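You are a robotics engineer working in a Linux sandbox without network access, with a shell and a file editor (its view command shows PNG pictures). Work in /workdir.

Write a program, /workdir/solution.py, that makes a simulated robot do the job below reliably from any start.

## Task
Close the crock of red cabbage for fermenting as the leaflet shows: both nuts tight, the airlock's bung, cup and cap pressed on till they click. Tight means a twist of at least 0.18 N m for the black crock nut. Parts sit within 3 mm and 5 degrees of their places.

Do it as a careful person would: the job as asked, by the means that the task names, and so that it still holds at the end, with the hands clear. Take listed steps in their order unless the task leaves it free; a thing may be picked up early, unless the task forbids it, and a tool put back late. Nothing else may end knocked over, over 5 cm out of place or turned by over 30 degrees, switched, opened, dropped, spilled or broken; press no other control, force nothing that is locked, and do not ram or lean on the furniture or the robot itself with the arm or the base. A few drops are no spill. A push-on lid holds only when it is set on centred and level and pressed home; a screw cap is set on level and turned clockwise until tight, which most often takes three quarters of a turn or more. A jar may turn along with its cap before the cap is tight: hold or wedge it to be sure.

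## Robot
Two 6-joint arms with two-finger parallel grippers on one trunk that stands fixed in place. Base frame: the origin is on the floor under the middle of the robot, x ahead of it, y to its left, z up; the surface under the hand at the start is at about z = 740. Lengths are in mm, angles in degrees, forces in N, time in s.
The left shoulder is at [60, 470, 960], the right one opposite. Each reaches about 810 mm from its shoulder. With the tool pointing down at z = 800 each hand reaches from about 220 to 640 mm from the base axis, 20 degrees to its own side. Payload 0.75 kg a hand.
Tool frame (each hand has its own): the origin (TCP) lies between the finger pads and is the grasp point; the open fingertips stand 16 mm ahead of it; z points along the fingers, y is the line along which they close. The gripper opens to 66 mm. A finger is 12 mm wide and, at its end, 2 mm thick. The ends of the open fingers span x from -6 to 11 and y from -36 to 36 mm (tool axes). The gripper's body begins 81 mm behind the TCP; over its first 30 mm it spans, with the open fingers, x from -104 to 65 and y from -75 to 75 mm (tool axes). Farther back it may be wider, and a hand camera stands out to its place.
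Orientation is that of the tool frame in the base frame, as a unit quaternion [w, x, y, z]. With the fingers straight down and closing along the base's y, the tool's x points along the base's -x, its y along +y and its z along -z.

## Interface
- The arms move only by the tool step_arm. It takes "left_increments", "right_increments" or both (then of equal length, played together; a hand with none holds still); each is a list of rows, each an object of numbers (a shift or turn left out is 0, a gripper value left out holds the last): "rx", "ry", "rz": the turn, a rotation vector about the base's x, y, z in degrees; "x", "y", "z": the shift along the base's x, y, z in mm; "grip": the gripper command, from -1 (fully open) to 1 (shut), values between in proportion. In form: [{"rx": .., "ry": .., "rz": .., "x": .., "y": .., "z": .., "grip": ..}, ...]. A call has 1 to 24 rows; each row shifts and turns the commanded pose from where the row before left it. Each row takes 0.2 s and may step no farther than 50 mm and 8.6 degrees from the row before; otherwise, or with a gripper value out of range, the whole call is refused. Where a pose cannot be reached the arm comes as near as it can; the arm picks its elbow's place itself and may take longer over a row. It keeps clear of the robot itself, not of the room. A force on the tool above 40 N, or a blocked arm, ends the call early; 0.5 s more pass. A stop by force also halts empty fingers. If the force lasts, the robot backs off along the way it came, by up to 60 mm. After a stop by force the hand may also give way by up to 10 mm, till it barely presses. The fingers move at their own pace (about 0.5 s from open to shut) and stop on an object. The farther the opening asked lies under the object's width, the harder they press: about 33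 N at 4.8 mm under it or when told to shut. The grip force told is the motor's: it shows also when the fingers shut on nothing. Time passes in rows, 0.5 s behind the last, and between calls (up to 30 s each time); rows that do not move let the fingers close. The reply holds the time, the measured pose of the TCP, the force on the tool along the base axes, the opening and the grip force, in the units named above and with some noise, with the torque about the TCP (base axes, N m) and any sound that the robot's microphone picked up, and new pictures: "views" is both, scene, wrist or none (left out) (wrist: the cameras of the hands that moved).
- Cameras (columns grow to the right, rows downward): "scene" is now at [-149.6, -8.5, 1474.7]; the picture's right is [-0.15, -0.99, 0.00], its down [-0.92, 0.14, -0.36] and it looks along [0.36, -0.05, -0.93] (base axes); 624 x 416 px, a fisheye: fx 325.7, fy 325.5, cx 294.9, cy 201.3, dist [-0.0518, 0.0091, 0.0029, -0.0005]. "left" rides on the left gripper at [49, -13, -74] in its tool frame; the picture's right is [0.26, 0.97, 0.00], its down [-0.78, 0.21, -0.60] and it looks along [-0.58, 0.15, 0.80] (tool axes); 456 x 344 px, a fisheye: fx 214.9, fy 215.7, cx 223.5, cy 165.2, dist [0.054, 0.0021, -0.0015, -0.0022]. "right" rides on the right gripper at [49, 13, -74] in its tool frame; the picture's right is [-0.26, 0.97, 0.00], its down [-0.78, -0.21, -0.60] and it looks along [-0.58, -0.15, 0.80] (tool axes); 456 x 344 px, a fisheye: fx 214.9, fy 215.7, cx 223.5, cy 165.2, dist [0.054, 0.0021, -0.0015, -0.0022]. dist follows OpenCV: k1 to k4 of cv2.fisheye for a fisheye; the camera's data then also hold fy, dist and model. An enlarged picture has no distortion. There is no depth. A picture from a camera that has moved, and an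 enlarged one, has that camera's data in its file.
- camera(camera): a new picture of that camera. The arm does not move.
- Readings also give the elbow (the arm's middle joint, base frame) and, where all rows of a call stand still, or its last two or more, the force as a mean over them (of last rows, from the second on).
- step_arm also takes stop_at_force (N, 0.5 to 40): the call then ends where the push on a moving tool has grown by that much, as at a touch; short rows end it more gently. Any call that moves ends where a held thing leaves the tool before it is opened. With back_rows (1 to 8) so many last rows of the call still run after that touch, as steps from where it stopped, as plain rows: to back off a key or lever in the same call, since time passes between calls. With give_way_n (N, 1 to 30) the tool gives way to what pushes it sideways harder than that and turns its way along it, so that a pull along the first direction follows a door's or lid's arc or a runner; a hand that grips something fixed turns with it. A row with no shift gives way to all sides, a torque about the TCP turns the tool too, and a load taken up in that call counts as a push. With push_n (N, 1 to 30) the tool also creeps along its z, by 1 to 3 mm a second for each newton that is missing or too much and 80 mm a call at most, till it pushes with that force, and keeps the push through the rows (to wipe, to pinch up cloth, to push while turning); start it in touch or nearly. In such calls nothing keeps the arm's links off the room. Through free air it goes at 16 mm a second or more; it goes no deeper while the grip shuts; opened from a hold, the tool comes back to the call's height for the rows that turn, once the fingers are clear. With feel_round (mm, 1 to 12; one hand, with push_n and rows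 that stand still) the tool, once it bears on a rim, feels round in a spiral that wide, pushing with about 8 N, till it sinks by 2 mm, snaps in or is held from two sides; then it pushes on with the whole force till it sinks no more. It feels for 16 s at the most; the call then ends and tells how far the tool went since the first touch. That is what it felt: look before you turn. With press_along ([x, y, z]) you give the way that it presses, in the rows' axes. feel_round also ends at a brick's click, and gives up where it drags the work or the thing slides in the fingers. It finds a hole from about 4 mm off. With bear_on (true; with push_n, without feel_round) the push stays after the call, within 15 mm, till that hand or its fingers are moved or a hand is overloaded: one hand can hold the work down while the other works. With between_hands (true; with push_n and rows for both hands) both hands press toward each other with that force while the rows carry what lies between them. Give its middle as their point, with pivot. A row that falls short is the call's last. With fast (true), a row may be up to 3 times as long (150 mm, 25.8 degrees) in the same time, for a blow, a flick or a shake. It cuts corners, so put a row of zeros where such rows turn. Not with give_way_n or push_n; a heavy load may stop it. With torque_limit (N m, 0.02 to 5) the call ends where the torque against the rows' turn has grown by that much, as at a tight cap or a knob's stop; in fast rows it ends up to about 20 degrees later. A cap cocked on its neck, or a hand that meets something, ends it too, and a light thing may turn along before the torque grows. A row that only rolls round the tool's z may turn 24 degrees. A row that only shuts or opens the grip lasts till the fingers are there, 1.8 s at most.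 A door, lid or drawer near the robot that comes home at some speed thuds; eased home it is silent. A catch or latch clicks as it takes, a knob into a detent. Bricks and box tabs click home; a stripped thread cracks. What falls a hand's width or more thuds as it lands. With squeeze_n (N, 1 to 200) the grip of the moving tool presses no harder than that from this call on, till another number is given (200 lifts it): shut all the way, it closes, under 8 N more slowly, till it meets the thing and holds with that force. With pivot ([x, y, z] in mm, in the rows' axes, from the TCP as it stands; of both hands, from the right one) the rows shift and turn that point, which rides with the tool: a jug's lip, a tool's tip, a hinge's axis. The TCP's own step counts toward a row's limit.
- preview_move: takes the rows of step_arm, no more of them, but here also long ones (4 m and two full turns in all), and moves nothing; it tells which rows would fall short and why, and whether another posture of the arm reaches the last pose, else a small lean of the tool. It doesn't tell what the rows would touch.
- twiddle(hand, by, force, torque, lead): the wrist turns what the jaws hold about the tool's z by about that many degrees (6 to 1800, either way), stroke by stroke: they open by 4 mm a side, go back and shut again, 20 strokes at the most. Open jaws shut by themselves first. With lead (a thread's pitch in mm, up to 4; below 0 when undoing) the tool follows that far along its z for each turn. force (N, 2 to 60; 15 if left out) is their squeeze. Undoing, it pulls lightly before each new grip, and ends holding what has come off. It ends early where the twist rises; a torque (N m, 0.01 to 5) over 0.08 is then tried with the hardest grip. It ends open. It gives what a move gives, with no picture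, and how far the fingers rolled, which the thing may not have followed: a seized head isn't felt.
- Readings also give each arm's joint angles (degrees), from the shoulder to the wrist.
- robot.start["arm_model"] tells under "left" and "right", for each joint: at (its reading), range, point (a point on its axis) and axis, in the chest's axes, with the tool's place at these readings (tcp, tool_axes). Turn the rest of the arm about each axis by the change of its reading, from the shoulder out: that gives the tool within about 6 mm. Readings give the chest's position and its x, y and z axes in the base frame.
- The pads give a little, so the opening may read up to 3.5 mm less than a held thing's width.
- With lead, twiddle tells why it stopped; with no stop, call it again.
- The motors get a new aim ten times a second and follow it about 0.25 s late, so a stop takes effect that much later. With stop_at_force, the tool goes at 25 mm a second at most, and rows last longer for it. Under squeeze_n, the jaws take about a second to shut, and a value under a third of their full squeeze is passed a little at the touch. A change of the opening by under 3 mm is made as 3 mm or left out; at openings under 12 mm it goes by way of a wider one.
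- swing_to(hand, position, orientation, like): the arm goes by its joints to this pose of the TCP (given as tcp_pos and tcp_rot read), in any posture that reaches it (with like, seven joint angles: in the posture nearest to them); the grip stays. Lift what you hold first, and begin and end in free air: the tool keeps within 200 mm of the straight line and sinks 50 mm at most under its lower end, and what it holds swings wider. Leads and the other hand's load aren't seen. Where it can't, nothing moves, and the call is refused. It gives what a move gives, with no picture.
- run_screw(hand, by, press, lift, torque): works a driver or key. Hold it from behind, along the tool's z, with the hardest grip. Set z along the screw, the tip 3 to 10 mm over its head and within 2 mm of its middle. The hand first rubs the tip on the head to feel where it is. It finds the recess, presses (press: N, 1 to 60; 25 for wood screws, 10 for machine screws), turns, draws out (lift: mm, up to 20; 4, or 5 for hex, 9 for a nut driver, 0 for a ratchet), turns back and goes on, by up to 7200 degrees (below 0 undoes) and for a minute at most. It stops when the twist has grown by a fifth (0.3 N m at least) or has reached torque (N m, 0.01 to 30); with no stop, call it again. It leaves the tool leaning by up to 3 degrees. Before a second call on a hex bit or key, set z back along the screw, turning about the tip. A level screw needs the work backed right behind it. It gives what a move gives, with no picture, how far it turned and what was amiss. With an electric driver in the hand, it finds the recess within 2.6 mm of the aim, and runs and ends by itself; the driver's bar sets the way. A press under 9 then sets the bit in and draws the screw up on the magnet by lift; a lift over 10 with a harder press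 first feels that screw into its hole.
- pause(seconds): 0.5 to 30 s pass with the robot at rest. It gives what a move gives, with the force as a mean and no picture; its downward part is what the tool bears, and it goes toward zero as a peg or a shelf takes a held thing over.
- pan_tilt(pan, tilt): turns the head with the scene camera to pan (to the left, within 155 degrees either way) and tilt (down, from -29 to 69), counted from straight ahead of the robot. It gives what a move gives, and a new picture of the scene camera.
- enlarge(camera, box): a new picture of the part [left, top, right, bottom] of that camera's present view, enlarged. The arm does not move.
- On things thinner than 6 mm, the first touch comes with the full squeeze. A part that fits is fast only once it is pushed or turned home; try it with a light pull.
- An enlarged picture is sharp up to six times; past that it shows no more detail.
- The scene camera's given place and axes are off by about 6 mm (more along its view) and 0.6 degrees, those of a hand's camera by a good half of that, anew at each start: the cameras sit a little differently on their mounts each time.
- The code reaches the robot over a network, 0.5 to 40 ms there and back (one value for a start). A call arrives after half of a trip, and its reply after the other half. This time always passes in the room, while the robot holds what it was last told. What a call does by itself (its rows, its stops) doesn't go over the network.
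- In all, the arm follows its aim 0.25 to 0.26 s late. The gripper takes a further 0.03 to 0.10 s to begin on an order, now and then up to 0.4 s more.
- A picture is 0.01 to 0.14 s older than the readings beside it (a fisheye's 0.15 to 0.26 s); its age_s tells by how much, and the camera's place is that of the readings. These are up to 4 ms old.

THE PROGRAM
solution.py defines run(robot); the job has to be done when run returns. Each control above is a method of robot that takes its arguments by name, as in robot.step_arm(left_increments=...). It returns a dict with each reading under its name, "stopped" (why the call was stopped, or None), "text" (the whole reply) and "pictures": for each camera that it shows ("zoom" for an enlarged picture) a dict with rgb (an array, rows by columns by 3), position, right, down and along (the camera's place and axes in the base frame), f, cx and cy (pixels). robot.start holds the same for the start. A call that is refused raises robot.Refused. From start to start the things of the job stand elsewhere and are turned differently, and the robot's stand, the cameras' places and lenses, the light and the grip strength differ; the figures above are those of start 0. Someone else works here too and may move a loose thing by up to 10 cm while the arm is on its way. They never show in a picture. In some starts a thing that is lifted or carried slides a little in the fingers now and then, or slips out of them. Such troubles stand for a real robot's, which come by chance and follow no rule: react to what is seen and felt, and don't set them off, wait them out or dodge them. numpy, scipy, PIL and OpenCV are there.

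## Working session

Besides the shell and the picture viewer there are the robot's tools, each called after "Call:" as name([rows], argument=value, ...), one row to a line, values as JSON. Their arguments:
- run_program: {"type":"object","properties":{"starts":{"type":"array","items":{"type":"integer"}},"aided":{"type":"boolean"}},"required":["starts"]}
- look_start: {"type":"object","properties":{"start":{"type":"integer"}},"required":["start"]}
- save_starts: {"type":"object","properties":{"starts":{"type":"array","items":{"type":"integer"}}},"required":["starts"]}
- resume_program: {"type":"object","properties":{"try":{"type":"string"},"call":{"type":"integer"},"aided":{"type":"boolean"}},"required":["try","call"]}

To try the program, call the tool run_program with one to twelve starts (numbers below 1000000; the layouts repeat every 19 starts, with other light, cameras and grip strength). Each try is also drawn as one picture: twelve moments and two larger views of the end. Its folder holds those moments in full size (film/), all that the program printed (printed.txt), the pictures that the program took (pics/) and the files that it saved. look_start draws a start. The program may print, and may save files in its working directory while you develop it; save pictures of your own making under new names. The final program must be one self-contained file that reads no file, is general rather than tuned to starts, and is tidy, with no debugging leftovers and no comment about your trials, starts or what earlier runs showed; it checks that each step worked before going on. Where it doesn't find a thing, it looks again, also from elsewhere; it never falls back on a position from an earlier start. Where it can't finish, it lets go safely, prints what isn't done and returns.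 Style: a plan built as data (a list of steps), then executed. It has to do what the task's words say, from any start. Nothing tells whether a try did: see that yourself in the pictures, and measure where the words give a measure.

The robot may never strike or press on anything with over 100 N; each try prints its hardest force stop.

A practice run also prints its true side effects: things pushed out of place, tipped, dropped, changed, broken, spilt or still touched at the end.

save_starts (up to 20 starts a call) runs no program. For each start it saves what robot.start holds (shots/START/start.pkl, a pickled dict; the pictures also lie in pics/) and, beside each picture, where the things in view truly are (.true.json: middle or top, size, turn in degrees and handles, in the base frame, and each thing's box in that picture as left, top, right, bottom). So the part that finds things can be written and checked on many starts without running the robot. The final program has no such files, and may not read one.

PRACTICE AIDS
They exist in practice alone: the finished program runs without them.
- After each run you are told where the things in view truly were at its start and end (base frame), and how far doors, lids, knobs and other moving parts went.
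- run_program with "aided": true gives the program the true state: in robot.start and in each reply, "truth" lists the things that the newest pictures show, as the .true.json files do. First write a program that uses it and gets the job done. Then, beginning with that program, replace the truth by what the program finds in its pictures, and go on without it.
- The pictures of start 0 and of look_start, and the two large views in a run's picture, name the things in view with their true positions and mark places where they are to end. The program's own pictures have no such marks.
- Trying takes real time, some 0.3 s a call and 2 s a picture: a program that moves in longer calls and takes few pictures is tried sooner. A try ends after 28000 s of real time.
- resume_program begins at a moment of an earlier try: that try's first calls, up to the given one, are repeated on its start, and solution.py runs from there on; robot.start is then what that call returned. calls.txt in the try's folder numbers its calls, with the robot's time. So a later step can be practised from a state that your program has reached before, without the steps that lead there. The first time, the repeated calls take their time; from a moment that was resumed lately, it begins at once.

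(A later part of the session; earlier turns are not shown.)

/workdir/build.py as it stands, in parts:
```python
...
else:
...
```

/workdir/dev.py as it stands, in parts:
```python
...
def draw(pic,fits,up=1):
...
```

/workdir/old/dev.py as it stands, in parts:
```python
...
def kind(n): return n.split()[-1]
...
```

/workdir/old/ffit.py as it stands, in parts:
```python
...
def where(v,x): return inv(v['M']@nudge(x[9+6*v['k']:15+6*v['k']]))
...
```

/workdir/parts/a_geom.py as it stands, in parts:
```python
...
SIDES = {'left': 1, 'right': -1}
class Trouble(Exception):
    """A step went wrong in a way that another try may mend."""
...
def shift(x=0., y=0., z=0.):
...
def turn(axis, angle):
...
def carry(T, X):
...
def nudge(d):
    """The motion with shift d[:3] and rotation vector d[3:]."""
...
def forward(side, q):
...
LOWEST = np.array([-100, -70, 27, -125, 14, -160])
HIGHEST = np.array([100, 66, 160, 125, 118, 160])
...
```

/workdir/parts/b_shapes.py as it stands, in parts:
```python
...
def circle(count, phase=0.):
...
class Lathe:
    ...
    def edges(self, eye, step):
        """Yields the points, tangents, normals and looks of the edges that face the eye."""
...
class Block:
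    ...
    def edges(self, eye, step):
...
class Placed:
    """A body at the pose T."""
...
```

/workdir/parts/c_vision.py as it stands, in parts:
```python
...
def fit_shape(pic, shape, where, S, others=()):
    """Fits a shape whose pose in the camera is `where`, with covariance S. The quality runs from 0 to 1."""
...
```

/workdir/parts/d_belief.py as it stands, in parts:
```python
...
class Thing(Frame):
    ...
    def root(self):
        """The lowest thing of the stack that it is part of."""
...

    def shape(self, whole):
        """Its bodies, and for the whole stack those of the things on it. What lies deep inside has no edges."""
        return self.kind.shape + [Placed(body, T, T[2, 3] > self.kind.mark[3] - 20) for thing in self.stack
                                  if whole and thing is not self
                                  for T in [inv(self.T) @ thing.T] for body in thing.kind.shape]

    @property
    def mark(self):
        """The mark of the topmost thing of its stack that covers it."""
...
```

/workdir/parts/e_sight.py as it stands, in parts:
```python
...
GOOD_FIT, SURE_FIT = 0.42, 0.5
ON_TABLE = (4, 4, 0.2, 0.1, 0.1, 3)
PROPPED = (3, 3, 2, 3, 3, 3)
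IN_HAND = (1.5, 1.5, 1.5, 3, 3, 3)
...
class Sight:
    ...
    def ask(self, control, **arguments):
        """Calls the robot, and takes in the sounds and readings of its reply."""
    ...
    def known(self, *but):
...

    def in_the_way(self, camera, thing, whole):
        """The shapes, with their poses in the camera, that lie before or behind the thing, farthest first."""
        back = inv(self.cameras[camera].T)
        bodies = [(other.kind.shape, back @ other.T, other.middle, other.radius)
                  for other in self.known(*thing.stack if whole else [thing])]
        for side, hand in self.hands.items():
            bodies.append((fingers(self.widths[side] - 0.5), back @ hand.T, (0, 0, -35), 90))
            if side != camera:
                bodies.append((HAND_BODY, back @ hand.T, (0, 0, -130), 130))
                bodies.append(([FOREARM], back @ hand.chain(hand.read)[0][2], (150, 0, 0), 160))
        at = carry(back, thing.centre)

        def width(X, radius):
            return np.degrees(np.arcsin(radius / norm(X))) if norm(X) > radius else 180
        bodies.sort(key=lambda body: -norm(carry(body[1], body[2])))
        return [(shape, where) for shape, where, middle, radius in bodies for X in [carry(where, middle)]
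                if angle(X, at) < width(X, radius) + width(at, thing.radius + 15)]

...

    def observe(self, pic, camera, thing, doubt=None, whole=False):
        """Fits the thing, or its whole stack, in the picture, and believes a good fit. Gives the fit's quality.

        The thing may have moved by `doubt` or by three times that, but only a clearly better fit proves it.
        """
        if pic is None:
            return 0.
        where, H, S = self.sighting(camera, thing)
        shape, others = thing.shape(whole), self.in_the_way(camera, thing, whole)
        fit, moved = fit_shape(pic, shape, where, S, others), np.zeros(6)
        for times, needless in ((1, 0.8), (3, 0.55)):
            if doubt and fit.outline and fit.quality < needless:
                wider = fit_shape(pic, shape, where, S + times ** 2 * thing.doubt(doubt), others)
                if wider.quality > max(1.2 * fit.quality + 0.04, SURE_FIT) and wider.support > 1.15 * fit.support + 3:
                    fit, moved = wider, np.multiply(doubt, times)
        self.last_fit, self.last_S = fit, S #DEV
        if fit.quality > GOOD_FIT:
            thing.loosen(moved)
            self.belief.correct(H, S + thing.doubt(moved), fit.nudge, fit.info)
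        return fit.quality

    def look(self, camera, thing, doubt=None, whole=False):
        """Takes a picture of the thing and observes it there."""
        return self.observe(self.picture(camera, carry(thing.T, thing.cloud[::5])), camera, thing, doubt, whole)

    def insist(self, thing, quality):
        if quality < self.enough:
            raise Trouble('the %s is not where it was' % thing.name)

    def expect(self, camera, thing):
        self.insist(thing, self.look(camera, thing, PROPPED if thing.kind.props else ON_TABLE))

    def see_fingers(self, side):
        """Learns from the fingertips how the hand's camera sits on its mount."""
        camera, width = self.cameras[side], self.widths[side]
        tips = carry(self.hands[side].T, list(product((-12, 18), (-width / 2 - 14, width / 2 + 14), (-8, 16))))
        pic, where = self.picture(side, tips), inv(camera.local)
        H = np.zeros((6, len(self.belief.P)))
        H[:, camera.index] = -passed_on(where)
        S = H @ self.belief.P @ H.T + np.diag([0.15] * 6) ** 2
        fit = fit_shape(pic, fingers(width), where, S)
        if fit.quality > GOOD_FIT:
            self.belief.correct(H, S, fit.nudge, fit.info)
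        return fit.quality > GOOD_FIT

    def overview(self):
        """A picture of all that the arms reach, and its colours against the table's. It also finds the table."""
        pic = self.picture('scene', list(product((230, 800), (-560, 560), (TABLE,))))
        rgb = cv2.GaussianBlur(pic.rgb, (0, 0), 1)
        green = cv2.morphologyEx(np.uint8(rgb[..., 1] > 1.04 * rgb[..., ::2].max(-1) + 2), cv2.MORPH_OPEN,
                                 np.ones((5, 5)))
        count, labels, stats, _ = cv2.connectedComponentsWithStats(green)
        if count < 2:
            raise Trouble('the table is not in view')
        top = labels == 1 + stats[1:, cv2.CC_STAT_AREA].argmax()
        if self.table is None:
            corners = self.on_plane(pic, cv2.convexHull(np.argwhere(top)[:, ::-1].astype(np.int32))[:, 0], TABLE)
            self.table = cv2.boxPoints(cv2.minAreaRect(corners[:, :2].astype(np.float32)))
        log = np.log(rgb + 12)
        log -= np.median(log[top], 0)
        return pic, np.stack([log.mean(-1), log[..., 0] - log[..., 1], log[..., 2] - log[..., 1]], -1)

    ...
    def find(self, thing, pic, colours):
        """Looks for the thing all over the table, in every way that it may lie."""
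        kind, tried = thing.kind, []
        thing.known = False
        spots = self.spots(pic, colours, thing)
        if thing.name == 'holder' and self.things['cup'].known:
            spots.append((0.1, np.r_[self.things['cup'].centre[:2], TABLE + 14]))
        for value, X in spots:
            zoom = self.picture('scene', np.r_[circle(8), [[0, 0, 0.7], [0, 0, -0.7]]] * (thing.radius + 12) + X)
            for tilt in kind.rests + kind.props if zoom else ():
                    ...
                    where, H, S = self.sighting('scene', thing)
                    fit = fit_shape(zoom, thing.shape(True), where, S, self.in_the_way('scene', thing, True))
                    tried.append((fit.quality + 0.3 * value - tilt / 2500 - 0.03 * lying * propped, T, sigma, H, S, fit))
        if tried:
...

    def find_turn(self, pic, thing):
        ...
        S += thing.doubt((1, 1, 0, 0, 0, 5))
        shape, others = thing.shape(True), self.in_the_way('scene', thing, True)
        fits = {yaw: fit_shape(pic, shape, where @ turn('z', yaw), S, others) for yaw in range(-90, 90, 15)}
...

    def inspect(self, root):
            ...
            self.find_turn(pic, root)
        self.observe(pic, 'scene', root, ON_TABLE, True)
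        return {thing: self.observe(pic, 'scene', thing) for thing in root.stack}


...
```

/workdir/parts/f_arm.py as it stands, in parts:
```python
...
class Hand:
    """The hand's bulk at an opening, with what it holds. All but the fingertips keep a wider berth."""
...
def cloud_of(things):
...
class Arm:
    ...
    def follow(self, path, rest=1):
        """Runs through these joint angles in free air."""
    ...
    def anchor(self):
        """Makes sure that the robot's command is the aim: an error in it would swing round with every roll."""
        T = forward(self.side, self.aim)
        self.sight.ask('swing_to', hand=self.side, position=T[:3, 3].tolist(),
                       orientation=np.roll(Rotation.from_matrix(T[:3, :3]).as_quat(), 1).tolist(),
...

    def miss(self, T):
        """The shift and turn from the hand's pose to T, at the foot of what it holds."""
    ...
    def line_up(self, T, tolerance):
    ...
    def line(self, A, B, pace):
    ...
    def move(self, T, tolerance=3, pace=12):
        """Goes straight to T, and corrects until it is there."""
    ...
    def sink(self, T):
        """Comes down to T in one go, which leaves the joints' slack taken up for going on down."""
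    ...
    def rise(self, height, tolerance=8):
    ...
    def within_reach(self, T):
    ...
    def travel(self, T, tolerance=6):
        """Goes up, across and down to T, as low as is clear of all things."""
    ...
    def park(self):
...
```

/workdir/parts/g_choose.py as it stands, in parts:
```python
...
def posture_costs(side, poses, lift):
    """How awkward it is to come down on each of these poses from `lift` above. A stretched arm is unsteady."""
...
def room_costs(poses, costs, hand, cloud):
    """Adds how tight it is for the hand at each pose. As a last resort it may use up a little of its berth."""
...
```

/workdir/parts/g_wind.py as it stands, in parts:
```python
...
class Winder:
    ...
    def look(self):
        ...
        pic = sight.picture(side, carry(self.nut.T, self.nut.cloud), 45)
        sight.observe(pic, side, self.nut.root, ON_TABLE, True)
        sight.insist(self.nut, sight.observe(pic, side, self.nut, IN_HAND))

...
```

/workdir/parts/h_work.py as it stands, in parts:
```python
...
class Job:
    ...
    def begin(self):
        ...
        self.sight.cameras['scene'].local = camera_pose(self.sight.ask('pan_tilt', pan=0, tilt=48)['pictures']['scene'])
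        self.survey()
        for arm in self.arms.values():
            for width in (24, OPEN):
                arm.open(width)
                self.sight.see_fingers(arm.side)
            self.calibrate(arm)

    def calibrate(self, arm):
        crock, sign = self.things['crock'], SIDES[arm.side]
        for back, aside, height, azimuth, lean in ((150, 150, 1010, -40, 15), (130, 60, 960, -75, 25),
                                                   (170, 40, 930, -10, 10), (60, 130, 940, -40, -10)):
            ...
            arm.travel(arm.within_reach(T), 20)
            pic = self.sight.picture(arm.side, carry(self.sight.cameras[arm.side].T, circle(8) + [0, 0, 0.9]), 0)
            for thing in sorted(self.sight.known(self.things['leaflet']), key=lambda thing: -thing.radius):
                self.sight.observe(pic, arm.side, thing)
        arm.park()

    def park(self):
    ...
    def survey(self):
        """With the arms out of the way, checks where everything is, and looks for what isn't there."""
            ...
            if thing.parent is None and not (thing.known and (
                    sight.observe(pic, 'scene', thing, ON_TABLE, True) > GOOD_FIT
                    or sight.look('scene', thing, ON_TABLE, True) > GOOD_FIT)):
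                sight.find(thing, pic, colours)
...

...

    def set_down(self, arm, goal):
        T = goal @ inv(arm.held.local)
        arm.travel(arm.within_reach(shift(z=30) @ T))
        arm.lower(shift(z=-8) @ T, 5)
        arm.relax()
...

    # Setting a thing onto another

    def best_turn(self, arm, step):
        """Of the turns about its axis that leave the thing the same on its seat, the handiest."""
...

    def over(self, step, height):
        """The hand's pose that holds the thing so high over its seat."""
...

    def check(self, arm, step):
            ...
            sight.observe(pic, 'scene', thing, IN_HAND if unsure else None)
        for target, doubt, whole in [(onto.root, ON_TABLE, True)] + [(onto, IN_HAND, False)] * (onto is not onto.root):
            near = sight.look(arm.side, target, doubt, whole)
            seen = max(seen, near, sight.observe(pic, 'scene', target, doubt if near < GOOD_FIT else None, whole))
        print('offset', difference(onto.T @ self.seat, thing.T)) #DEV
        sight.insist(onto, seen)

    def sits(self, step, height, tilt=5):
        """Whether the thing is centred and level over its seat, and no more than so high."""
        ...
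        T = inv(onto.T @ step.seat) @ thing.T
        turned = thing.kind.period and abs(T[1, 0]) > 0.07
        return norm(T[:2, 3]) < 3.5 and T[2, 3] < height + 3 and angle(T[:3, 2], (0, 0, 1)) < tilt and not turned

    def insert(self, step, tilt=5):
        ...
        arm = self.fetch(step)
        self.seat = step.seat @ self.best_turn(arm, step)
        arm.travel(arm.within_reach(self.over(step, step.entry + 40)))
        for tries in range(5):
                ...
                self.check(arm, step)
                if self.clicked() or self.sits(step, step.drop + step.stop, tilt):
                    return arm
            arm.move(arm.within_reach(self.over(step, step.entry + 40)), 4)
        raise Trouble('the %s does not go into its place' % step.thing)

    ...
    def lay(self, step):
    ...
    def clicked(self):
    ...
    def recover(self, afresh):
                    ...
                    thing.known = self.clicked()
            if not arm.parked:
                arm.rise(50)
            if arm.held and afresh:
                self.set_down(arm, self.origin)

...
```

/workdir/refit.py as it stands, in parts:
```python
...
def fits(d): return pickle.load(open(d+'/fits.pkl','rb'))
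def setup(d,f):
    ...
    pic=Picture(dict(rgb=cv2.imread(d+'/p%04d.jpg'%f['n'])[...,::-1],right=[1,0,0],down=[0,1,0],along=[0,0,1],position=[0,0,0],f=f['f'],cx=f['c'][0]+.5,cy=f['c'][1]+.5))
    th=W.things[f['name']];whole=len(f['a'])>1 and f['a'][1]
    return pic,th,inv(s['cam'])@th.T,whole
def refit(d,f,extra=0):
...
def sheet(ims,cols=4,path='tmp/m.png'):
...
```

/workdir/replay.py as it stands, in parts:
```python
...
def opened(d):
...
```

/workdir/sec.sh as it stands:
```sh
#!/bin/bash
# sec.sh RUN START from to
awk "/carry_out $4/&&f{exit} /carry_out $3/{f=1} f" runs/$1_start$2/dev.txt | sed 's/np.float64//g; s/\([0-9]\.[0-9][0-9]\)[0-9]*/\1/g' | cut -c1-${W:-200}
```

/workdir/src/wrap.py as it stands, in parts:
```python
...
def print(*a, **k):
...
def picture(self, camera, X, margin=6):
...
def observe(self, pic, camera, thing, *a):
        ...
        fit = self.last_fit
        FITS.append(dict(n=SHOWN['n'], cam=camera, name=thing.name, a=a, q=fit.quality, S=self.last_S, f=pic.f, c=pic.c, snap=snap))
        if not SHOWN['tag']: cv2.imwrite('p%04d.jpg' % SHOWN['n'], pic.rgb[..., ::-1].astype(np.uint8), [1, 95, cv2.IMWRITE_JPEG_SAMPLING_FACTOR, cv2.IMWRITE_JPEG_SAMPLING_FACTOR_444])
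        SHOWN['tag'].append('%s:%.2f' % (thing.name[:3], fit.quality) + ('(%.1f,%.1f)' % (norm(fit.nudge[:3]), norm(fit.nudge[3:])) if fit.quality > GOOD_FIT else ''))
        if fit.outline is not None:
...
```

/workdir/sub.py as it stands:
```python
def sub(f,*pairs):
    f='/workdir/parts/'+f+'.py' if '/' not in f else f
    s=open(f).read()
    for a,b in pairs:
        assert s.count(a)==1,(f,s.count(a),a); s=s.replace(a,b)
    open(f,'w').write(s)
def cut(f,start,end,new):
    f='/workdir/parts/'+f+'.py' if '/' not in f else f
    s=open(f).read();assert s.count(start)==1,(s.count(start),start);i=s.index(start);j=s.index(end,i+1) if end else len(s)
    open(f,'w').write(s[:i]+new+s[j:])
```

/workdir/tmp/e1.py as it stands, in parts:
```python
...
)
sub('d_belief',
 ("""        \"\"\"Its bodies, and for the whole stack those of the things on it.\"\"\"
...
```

View /workdir/tmp/m.png

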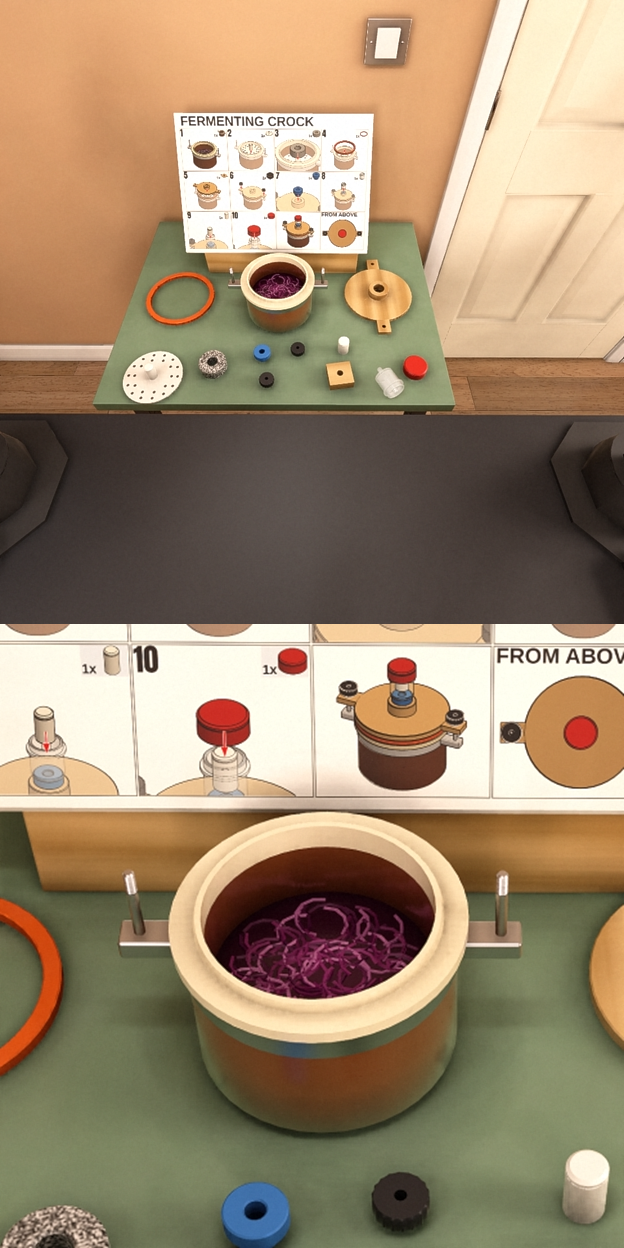

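```bash
cd /workdir && cat > tmp/e3.py <<'EOF'
from sub import *
sub('d_belief',
 ("""    def shape(self, whole):
        \"\"\"Its bodies, and for the whole stack those of the things on it. What lies deep inside has no edges.\"\"\"
        return self.kind.shape + [Placed(body, T, T[2, 3] > self.kind.mark[3] - 20) for thing in self.stack
                                  if whole and thing is not self
                                  for T in [inv(self.T) @ thing.T] for body in thing.kind.shape]
""","""    def shape(self, company):
        \"\"\"Its bodies and those of other things, as one. What lies deep inside it has no edges.\"\"\"
        return self.kind.shape + [Placed(body, T, thing.root is not self or T[2, 3] > self.kind.mark[3] - 20)
                                  for thing in company if thing is not self
                                  for T in [inv(self.T) @ thing.T] for body in thing.kind.shape]
"""))
sub('e_sight',
 ("def in_the_way(self, camera, thing, whole):","def in_the_way(self, camera, thing, company):"),
 ("for other in self.known(*thing.stack if whole else [thing])]","for other in self.known(thing, *company)]"),
 ("""        at = carry(back, thing.centre)
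""","""        at = carry(back, thing.centre)
        reach = max(norm(other.centre - thing.centre) + other.radius for other in [thing, *company]) + 15
"""),
 ("width(at, thing.radius + 15)]","width(at, reach)]"),
 ("""    def observe(self, pic, camera, thing, doubt=None, whole=False):
        \"\"\"Fits the thing, or its whole stack, in the picture, and believes a good fit. Gives the fit's quality.
""","""    def observe(self, pic, camera, thing, doubt=None, company=()):
        \"\"\"Fits the thing, as one with its company, in the picture, and believes a good fit. Gives its quality.
"""),
 ("        shape, others = thing.shape(whole), self.in_the_way(camera, thing, whole)\n","        shape, others = thing.shape(company), self.in_the_way(camera, thing, company)\n"),
 ("""                if wider.quality > max(1.2 * fit.quality + 0.04, SURE_FIT) and wider.support > 1.15 * fit.support + 3:
""","""                if (wider.quality > max(1.2 * fit.quality + 0.04, SURE_FIT)
                        and wider.support > 1.15 * fit.support + thing.radius / 4):
"""),
 ("def look(self, camera, thing, doubt=None, whole=False):","def look(self, camera, thing, doubt=None, company=()):"),
 ("camera, thing, doubt, whole)\n\n    def insist","camera, thing, doubt, company)\n\n    def insist"),
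 ("""        count, labels, stats, _ = cv2.connectedComponentsWithStats(green)
""","""        count, labels, stats, _ = cv2.connectedComponentsWithStats(cv2.dilate(green, np.ones((25, 25))))
"""),
 ("top = labels == 1 + stats[1:, cv2.CC_STAT_AREA].argmax()","top = (labels == 1 + stats[1:, cv2.CC_STAT_AREA].argmax()) & (green > 0)"),
 ("fit_shape(zoom, thing.shape(True), where, S, self.in_the_way('scene', thing, True))","fit_shape(zoom, thing.shape(thing.stack), where, S, self.in_the_way('scene', thing, thing.stack))"),
 ("shape, others = thing.shape(True), self.in_the_way('scene', thing, True)","shape, others = thing.shape(thing.stack), self.in_the_way('scene', thing, thing.stack)"),
 ("self.observe(pic, 'scene', root, ON_TABLE, True)","self.observe(pic, 'scene', root, ON_TABLE, root.stack)"),
 ("""    def see_fingers(self, side):""","""    def see_table(self, side):
        \"\"\"Learns how a hand lies from all things in its view: first from all as one, which no stray edge can fake.\"\"\"
        things = sorted(self.known(self.things['leaflet']), key=lambda thing: -thing.radius)
        pic = self.picture(side, cloud_of(things), 25)
        if self.observe(pic, side, things[0], None, things) < GOOD_FIT:
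            return False
        for thing in things:
            self.observe(pic, side, thing)
        return True

    def see_fingers(self, side):"""),
)
sub('g_wind',("self.nut.root, ON_TABLE, True)","self.nut.root, ON_TABLE, self.nut.root.stack)"))
sub('h_work',
 ("""sight.observe(pic, 'scene', thing, ON_TABLE, True) > GOOD_FIT
                    or sight.look('scene', thing, ON_TABLE, True) > GOOD_FIT""","""sight.observe(pic, 'scene', thing, ON_TABLE, thing.stack) > GOOD_FIT
                    or sight.look('scene', thing, ON_TABLE, thing.stack) > GOOD_FIT"""),
 ("""        for target, doubt, whole in [(onto.root, ON_TABLE, True)] + [(onto, IN_HAND, False)] * (onto is not onto.root):
            near = sight.look(arm.side, target, doubt, whole)
            seen = max(seen, near, sight.observe(pic, 'scene', target, doubt if near < GOOD_FIT else None, whole))
""","""        root = onto.root
        for target, doubt, company in [(root, ON_TABLE, root.stack)] + [(onto, IN_HAND, ())] * (onto is not root):
            near = sight.look(arm.side, target, doubt, company)
            seen = max(seen, near, sight.observe(pic, 'scene', target, doubt if near < GOOD_FIT else None, company))
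"""),
 ("""        crock, sign = self.things['crock'], SIDES[arm.side]
""","""        crock, sign, views = self.things['crock'], SIDES[arm.side], 0
"""),
 ("""            pic = self.sight.picture(arm.side, carry(self.sight.cameras[arm.side].T, circle(8) + [0, 0, 0.9]), 0)
            for thing in sorted(self.sight.known(self.things['leaflet']), key=lambda thing: -thing.radius):
                self.sight.observe(pic, arm.side, thing)
        arm.park()
""","""            views += self.sight.see_table(arm.side)
        arm.park()
        if views < 2:
            raise Trouble('the %s camera does not make out the table' % arm.side)
"""),
 ("""        self.survey()
        for arm in self.arms.values():
            for width""","""        self.survey()
        if not self.things['crock'].known:
            raise Trouble('the crock is not found')
        for arm in self.arms.values():
            for width"""),
)
sub('./src/wrap.py',
 ("name=thing.name, a=a, q=","name=thing.name, a=(a[:1] or (None,)) + ([t.name for t in a[1]] if a[1:] else [],), q="),
 ("SHOWN['tag'].append('%s:%.2f' % (thing.name[:3], fit.quality)","SHOWN['tag'].append('%s:%.2f' % (thing.name[:3].upper() if a[1:] and len(a[1]) > 1 else thing.name[:3], fit.quality)"))
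sub('./refit.py',("whole=len(f['a'])>1 and f['a'][1]\n","whole=len(f['a'])>1 and f['a'][1];whole=th.stack if whole is True else [W.things[k] for k in whole or ()]\n"))
EOF
./py tmp/e3.py; grep -n "whole\|, True)" parts/*.py; cat > tmp/c1.py <<'EOF'
from refit import *
ims=[]
for d in sorted(glob.glob('runs/03[78]_*')):
    F=fits(d);out=[]
    for side in SIDES:
        fs=[f for f in F if f['cam']==side and f['name']=='crock' and f['n']<70]
        f=fs[0];pic,th,where,_=setup(d,f);co=W.known(W.things['leaflet']);t=time.time()
        fit=fit_shape(pic,th.shape(co),where,f['S'],W.in_the_way(side,th,co));t=time.time()-t
        out.append('%s %.2f (%.1f %.1f) n=%d t=%.1f was %.2f'%(side,fit.quality,norm(fit.nudge[:3]),norm(fit.nudge[3:]),len(fit.outline.X),t,f['q']))
        if d[5:] in('038_start5','038_start3'): ims.append(cv2.resize(draw(pic,[(fit,where@nudge(fit.nudge))]),(400,400)))
    print(d[5:],out)
sheet(ims)
EOF
./py tmp/c1.py
```

```text
parts/e_sight.py:167:        return cv2.pointPolygonTest(self.table, (float(xy[0]), float(xy[1])), True)
parts/e_sight.py:234:        """Looks closely at a stack from the head, at the whole and at each thing. Gives each thing's quality."""
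parts/g_wind.py:80:            arm.aim_at([arm.aim + 0.6 * arm.mend(self.poses[0], True)], rest=0)
037_start0 ['left 0.66 (7.0 6.3) n=588 t=0.3 was 0.69', 'right 0.72 (8.9 0.6) n=585 t=0.2 was 0.74']
037_start10 ['left 0.69 (10.2 2.0) n=583 t=0.2 was 0.43', 'right 0.74 (6.9 1.5) n=597 t=0.2 was 0.65']
037_start12 ['left 0.76 (18.4 3.3) n=510 t=0.2 was 0.21', 'right 0.73 (14.1 1.0) n=517 t=0.2 was 0.46']
037_start2 ['left 0.71 (15.7 2.5) n=500 t=0.2 was 0.69', 'right 0.74 (5.0 2.7) n=588 t=0.2 was 0.67']
037_start4 ['left 0.62 (8.8 5.5) n=472 t=0.2 was 0.57', 'right 0.64 (8.0 4.1) n=560 t=0.2 was 0.60']
037_start6 ['left 0.79 (27.8 3.9) n=418 t=0.2 was 0.32', 'right 0.69 (17.4 4.4) n=549 t=0.2 was 0.31']
037_start7 ['left 0.65 (8.4 2.9) n=536 t=0.2 was 0.57', 'right 0.73 (13.7 2.4) n=534 t=0.2 was 0.81']
037_start9 ['left 0.73 (11.0 3.2) n=573 t=0.2 was 0.77', 'right 0.73 (26.7 4.3) n=582 t=0.2 was 0.73']
038_start1 ['left 0.74 (12.6 2.5) n=553 t=0.2 was 0.70', 'right 0.80 (17.0 2.9) n=594 t=0.1 was 0.73']
038_start2 ['left 0.71 (16.1 2.5) n=504 t=0.2 was 0.67', 'right 0.74 (4.7 2.7) n=586 t=0.2 was 0.65']
038_start3 ['left 0.72 (17.9 4.1) n=587 t=0.2 was 0.49', 'right 0.77 (21.4 3.5) n=631 t=0.2 was 0.55']
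038_start4 ['left 0.58 (9.7 5.7) n=488 t=0.2 was 0.44', 'right 0.67 (9.4 4.2) n=557 t=0.2 was 0.61']
038_start5 ['left 0.66 (4.0 1.3) n=541 t=0.2 was 0.44', 'right 0.74 (14.6 3.8) n=554 t=0.2 was 0.57']
038_start6 ['left 0.81 (27.9 3.8) n=438 t=0.2 was 0.29', 'right 0.75 (16.8 4.5) n=548 t=0.2 was 0.65']
038_start7 ['left 0.66 (8.5 2.9) n=533 t=0.2 was 0.54', 'right 0.74 (13.5 2.4) n=536 t=0.2 was 0.78']
038_start9 ['left 0.75 (10.9 3.2) n=568 t=0.2 was 0.75', 'right 0.73 (25.8 4.4) n=586 t=0.2 was 0.66']
```

View /workdir/tmp/m.png

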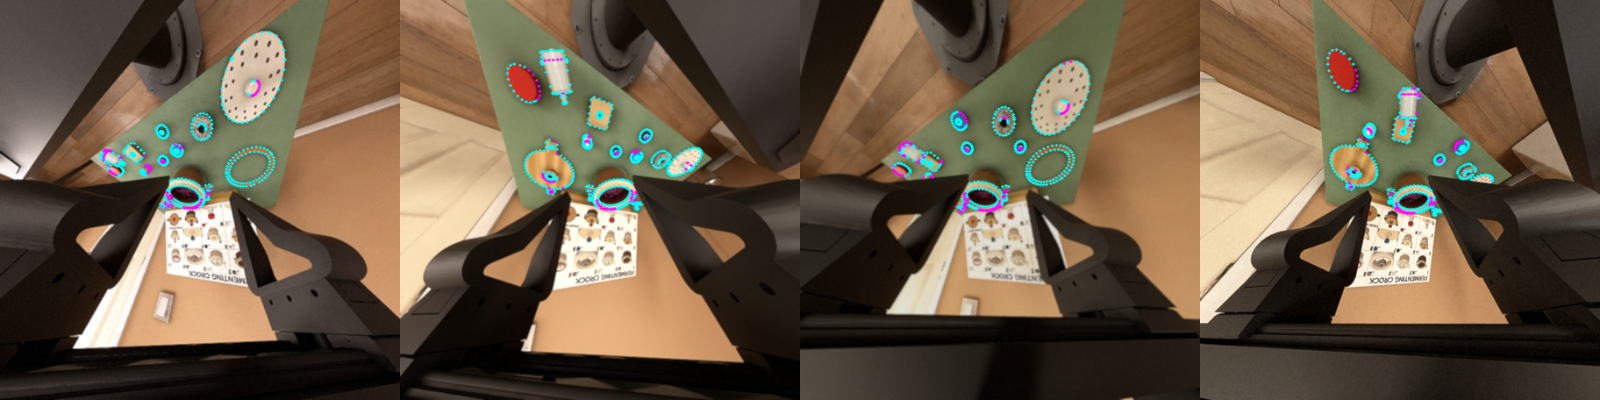

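```bash
cd /workdir && cat > tmp/e4.py <<'EOF'
from sub import *
sub('e_sight',
 ("""        shape, others = thing.shape(company), self.in_the_way(camera, thing, company)
""","""        if any(other.root is not thing.root for other in company):
            S += np.eye(6)
        shape, others = thing.shape(company), self.in_the_way(camera, thing, company)
"""),
 ("""        if quality < self.enough:
            raise Trouble('the %s is not where it was' % thing.name)
""","""        if quality < self.enough:
            raise Trouble('the %s is not where it was' % thing.name)
"""),
 ("""        self.insist(thing, self.look(camera, thing, PROPPED if thing.kind.props else ON_TABLE))
""","""        \"\"\"Sees the loose thing where it is believed to lie, or else forgets where and how it lay.\"\"\"
        quality = self.look(camera, thing, PROPPED if thing.kind.props else ON_TABLE)
        thing.known = quality >= self.enough
        self.insist(thing, quality)
"""))
sub('f_arm',
 ("""        T = forward(self.side, self.aim)
        self.sight.ask('swing_to'""","""        self.aim = np.clip(self.aim, LOWEST - 2, HIGHEST + 2)
        T = forward(self.side, self.aim)
        self.sight.ask('swing_to'"""),
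)
sub('h_work',
 ("""        T = goal @ inv(arm.held.local)
        arm.travel(arm.within_reach(shift(z=30) @ T))
        arm.lower""","""        T = goal @ self.best_turn(arm, goal, 30) @ inv(arm.held.local)
        arm.travel(arm.within_reach(shift(z=45) @ T))
        arm.sink(shift(z=20) @ T)
        arm.line_up(T, 2)
        arm.lower"""),
 ("abs(T[1, 0]) > 0.07","abs(T[1, 0]) > 0.16"),
 ("""        self.seat = step.seat @ self.best_turn(arm, step)
""","""        goal = shift(z=step.drop) @ self.things[step.onto].T @ step.seat
        self.seat = step.seat @ self.best_turn(arm, goal, step.entry - step.drop + 12)
"""),
 ("""                if self.clicked() or self.sits(step, step.drop + step.stop, tilt):
                    return arm
            arm.move(""","""                if self.clicked() or self.sits(step, step.drop + step.stop, tilt):
                    return arm
            arm.follow(arm.line(arm.T, shift(z=max(0, arm.miss(self.over(step, step.entry + 8))[2])) @ arm.T, 3))
            arm.move("""),
 ("""            if not arm.parked:
                arm.rise(50)
""","""            if arm.T[2, 3] < 1000:
                arm.rise(50)
"""),
)
cut('h_work',"    # Setting a thing onto another","    def over(","""    def best_turn(self, arm, goal, lift):
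        \"\"\"Of the turns about its axis that leave the held thing the same at its goal, the handiest.\"\"\"
        thing = arm.held
        turns = np.array([turn('z', yaw) for yaw in range(0, 360, thing.kind.period or 5)])
        poses = goal @ turns @ inv(thing.local)
        costs = posture_costs(arm.side, poses, lift)
        if not np.isfinite(costs.min()):
            raise Trouble('with this hold on the %s, its place is out of reach' % thing.name)
        roomy = room_costs(poses, costs, Hand(arm.width + 4), cloud_of(self.sight.known(thing)))
        return turns[(roomy if np.isfinite(roomy.min()) else costs).argmin()]

    # Setting a thing onto another

""")
EOF
./py tmp/e4.py; cat > tmp/l2.py <<'EOF'
from replay import *
for d in sorted(glob.glob('runs/03[578]_*')):
    R,W,TT=opened(d);pic,col=W.overview();t=W.table
    print(d[5:],round(norm(t[0]-t[1])),round(norm(t[1]-t[2])),W.find(W.things['leaflet'],pic,col),end='; ',flush=True)
EOF
./py tmp/l2.py; for s in 6 9; do W=200 ./sec.sh 038 $s weight gasket | grep -v "scene lea" | head -12; done; W=200 ./sec.sh 038 2 press weight | grep -v "scene lea" | head -24
```

```text
035_start0 538 695 True; 035_start1 693 537 True; 035_start11 696 534 True; 035_start4 710 567 True; 035_start6 689 531 True; 035_start7 527 684 True; 035_start8 540 701 True; 035_start9 535 699 True; 037_start0 540 696 True; 037_start10 533 700 True; 037_start12 689 530 True; 037_start2 533 687 True; 037_start4 567 710 True; 037_start6 689 527 True; 037_start7 529 685 True; 037_start9 535 697 True; 038_start1 693 537 True; 038_start2 530 688 True; 038_start3 493 683 True; 038_start4 564 711 True; 038_start5 692 528 True; 038_start6 689 529 True; 038_start7 685 529 True; 038_start9 536 698 True; >> 151 carry_out weight
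>> 151 survey 
   v0156 scene hol:0.82(3.7,0.1)
   v0157 scene cro:0.77(1.1,0.2) cro:0.71(0.7,0.1) pre:0.90(1.5,0.2)
   vs truth: crock [-1, 6, 0] t0/0; press [-1, 6, 0] t0/0; weight [-2, 5, 0] t0/0; gasket [-2, 7, 0] t0/0; lid [0, 5, 0] t0/0; float [1, 3, 0] t0/0; nut [-1, 4, 0] t0/0; nut [-1, 3, 0] t0/0; bung [-1,
>> 157 pick left weight
   v0162 left wei:0.00
   vs truth: weight [12, -82, 0] t0/0 @[315.0, 282.0, 752.0] [740.0, 764.0]
Trouble: the weight is not where it was
>> 162 recover 
>> 165 survey 
   v0169 scene wei:0.72(86.9,0.1)
>> 137 carry_out weight
>> 137 survey 
   v0142 scene cro:0.73(1.6,0.2) cro:0.62(1.2,0.1) pre:0.89(1.3,0.2)
   vs truth: crock [1, 2, 0] t0/0; press [1, 2, 0] t0/0; weight [0, 2, 0] t0/0; gasket [1, 3, 0] t0/0; lid [0, 0, 0] t0/0; float [1, 0, 0] t0/0; nut [0, 1, 0] t0/0; nut [0, 1, 0] t0/0; bung [0, 1, 0] 
>> 142 pick left weight
   v0146 left wei:0.01
   vs truth: weight [-65, 14, 0] t0/0 @[366.0, 307.0, 752.0] [740.0, 764.0]
Trouble: the weight is not where it was
>> 146 recover 
>> 149 survey 
   v0153 scene cro:0.73(1.4,0.0) cro:0.63(1.3,0.1) pre:0.89(1.1,0.1)
   vs truth: crock [1, 2, 0] t0/0; press [1, 2, 0] t0/0; weight [0, 2, 0] t0/0; gasket [0, 3, 0] t0/0; lid [0, 0, 0] t0/0; float [1, 0, 0] t0/0; nut [0, 1, 0] t0/0; nut [0, 1, 0] t0/0; bung [0, 1, 0] 
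>> 67 carry_out press
>> 67 survey 
   v0069 scene cro:0.71(1.3,0.1) cro:0.71(1.2,0.0)
   vs truth: crock [-3, -1, 0] t0/0; press [-3, 0, 0] t1/0; weight [-4, -1, 0] t0/0; gasket [-2, 0, 0] t0/0; lid [-4, -3, 0] t0/0; float [-3, -3, 0] t0/0; nut [-4, -1, 0] t0/0; nut [-4, -2, 0] t0/0; b
>> 69 pick left press
   v0074 left pre:0.92(1.3,0.3)
   v0077 left pre:0.86(0.5,0.1)
   v0084 left pre:0.84(0.9,0.1)
gripped press 16.6 32.6
   [87 step_arm] stopped in row 8 (left hand): the held thing left the tool; the commanded pose is now the measured one
   vs truth: press [-2, 0, 42] t1/0 @[415.0, 439.0, 761.0] [740.0, 782.0]
Trouble: the left arm was stopped: stopped in row 8 (left hand): the held thing left the tool; the commanded pose is now the measured one
>> 87 recover 
>> 90 survey 
   v0096 scene cro:0.70(1.5,0.0) cro:0.70(1.4,0.0)
   vs truth: crock [-4, -1, 0] t0/0; press [-2, 1, 0] t0/0; weight [-4, -1, 0] t0/0; gasket [-2, 0, 0] t0/0; lid [-4, -3, 0] t0/0; float [-4, -3, 0] t0/0; nut [-4, -1, 0] t0/0; nut [-5, -2, 0] t0/0; b
>> 96 pick left press
   v0101 left pre:0.89(2.0,0.1)
   v0104 left pre:0.88(0.2,0.1)
   v0110 left pre:0.86(0.5,0.2)
gripped press 16.6 33.2
   v0113 left pre:0.89(0.0,0.2)
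   vs truth: press [-2, 1, 1] t1/1 @[412.0, 440.0, 802.0] [780.0, 824.0]
>> 116 check left press
```

```bash
cd /workdir && for s in 2 6; do W=230 ./sec.sh 038 $s "left nut" bung | grep -E "stroke|carry_out|winder" | awk '/carry_out/{if(p2)print p2; if(p)print p; p=p2=""; print; next} /winder/{print; next} {p2=p; p=$0} END{print p2; print p}' ; done; python3 build.py v=1
```

```text
>> 410 carry_out left nut
winder left 3 75
  stroke 560 gap 4.0 drift [0.3 1.6] [0.02, 0.03, 0.05, 0.05] 28.3
  stroke 569 gap 3.6 drift [0.4 2. ] [0.05, 0.04, 0.06, 0.07] 28.3
>> 570 carry_out right nut
winder left 24 34.11
  stroke 832 gap 1.8 drift [-4.1 -0.5] [0.02, 0.02] 28.6
  stroke 838 gap 1.5 drift [-4.8 -0.7] [0.0, -0.01] 28.3
>> 839 carry_out left nut
winder left 3 75
  stroke 952 gap 0.7 drift [0.5 0.5] [0.08, 0.06, 0.06, 0.06, 0.05, 0.04, 0.03, 0.04, 0.09, 0.05, 0.03, 0.1, 0.06, 0.08, 0.08, 0.13, 0.21, 0.3, 0.42] 28.2
  stroke 962 gap 0.4 drift [-0.1  0.8] [0.41] 28.3
>> 963 carry_out right nut
winder left 24 34.11
  stroke 1088 gap 0.7 drift [-8.  -0.3] [0.07, 0.18, 0.14, 0.11, 0.19, 0.16, 0.11, 0.14, 0.19] 28.6
  stroke 1106 gap 0.5 drift [-9.1 -0.1] [0.13, 0.21, 0.22, 0.19, 0.26, 0.24, 0.26, 0.37, 0.6] 28.3
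>> 1107 carry_out left nut
winder left 3 75

  stroke 1128 gap 0.4 drift [0.3 0. ] [0.52, 0.4] 28.9
>> 424 carry_out left nut
winder left 0 75
  stroke 632 gap 4.0 drift [1.1 1.8] [0.02, 0.05, 0.08, 0.08] 28.4
  stroke 641 gap 3.5 drift [1.2 2.1] [0.04, 0.05, 0.05, 0.13] 28.4
>> 642 carry_out right nut
winder right 21 36.42
  stroke 909 gap 1.8 drift [ 0.5 -2.6] [0.04, 0.11] 28.4
  stroke 920 gap 1.5 drift [ 0.  -3.8] [0.02, -0.05] 28.9
>> 921 carry_out left nut
winder left 0 75
  stroke 1038 gap 0.7 drift [1.8 0.7] [0.04, 0.07, 0.02, 0.01, 0.04, 0.02, 0.06, 0.04, 0.0, 0.03, 0.1, 0.11, 0.07, 0.1, 0.12, 0.08, 0.21, 0.18, 0.16] 28.1
  stroke 1050 gap 0.3 drift [1.8 0.6] [0.3, 0.36, 0.55] 28.4
>> 1051 carry_out right nut
winder right 21 36.42
  stroke 1167 gap 0.6 drift [-2.3 -2. ] [0.17, 0.16, 0.2, 0.2, 0.19, 0.17, 0.19, 0.24, 0.41, 0.17] 28.6
  stroke 1175 gap 0.2 drift [-3.5 -3.8] [0.41] 28.9
>> 1176 carry_out left nut
winder left 0 75

  stroke 1202 gap 0.2 drift [ 0.1 -0. ] [0.27, 0.18, 0.52, 0.45] 28.9
1964 lines
```

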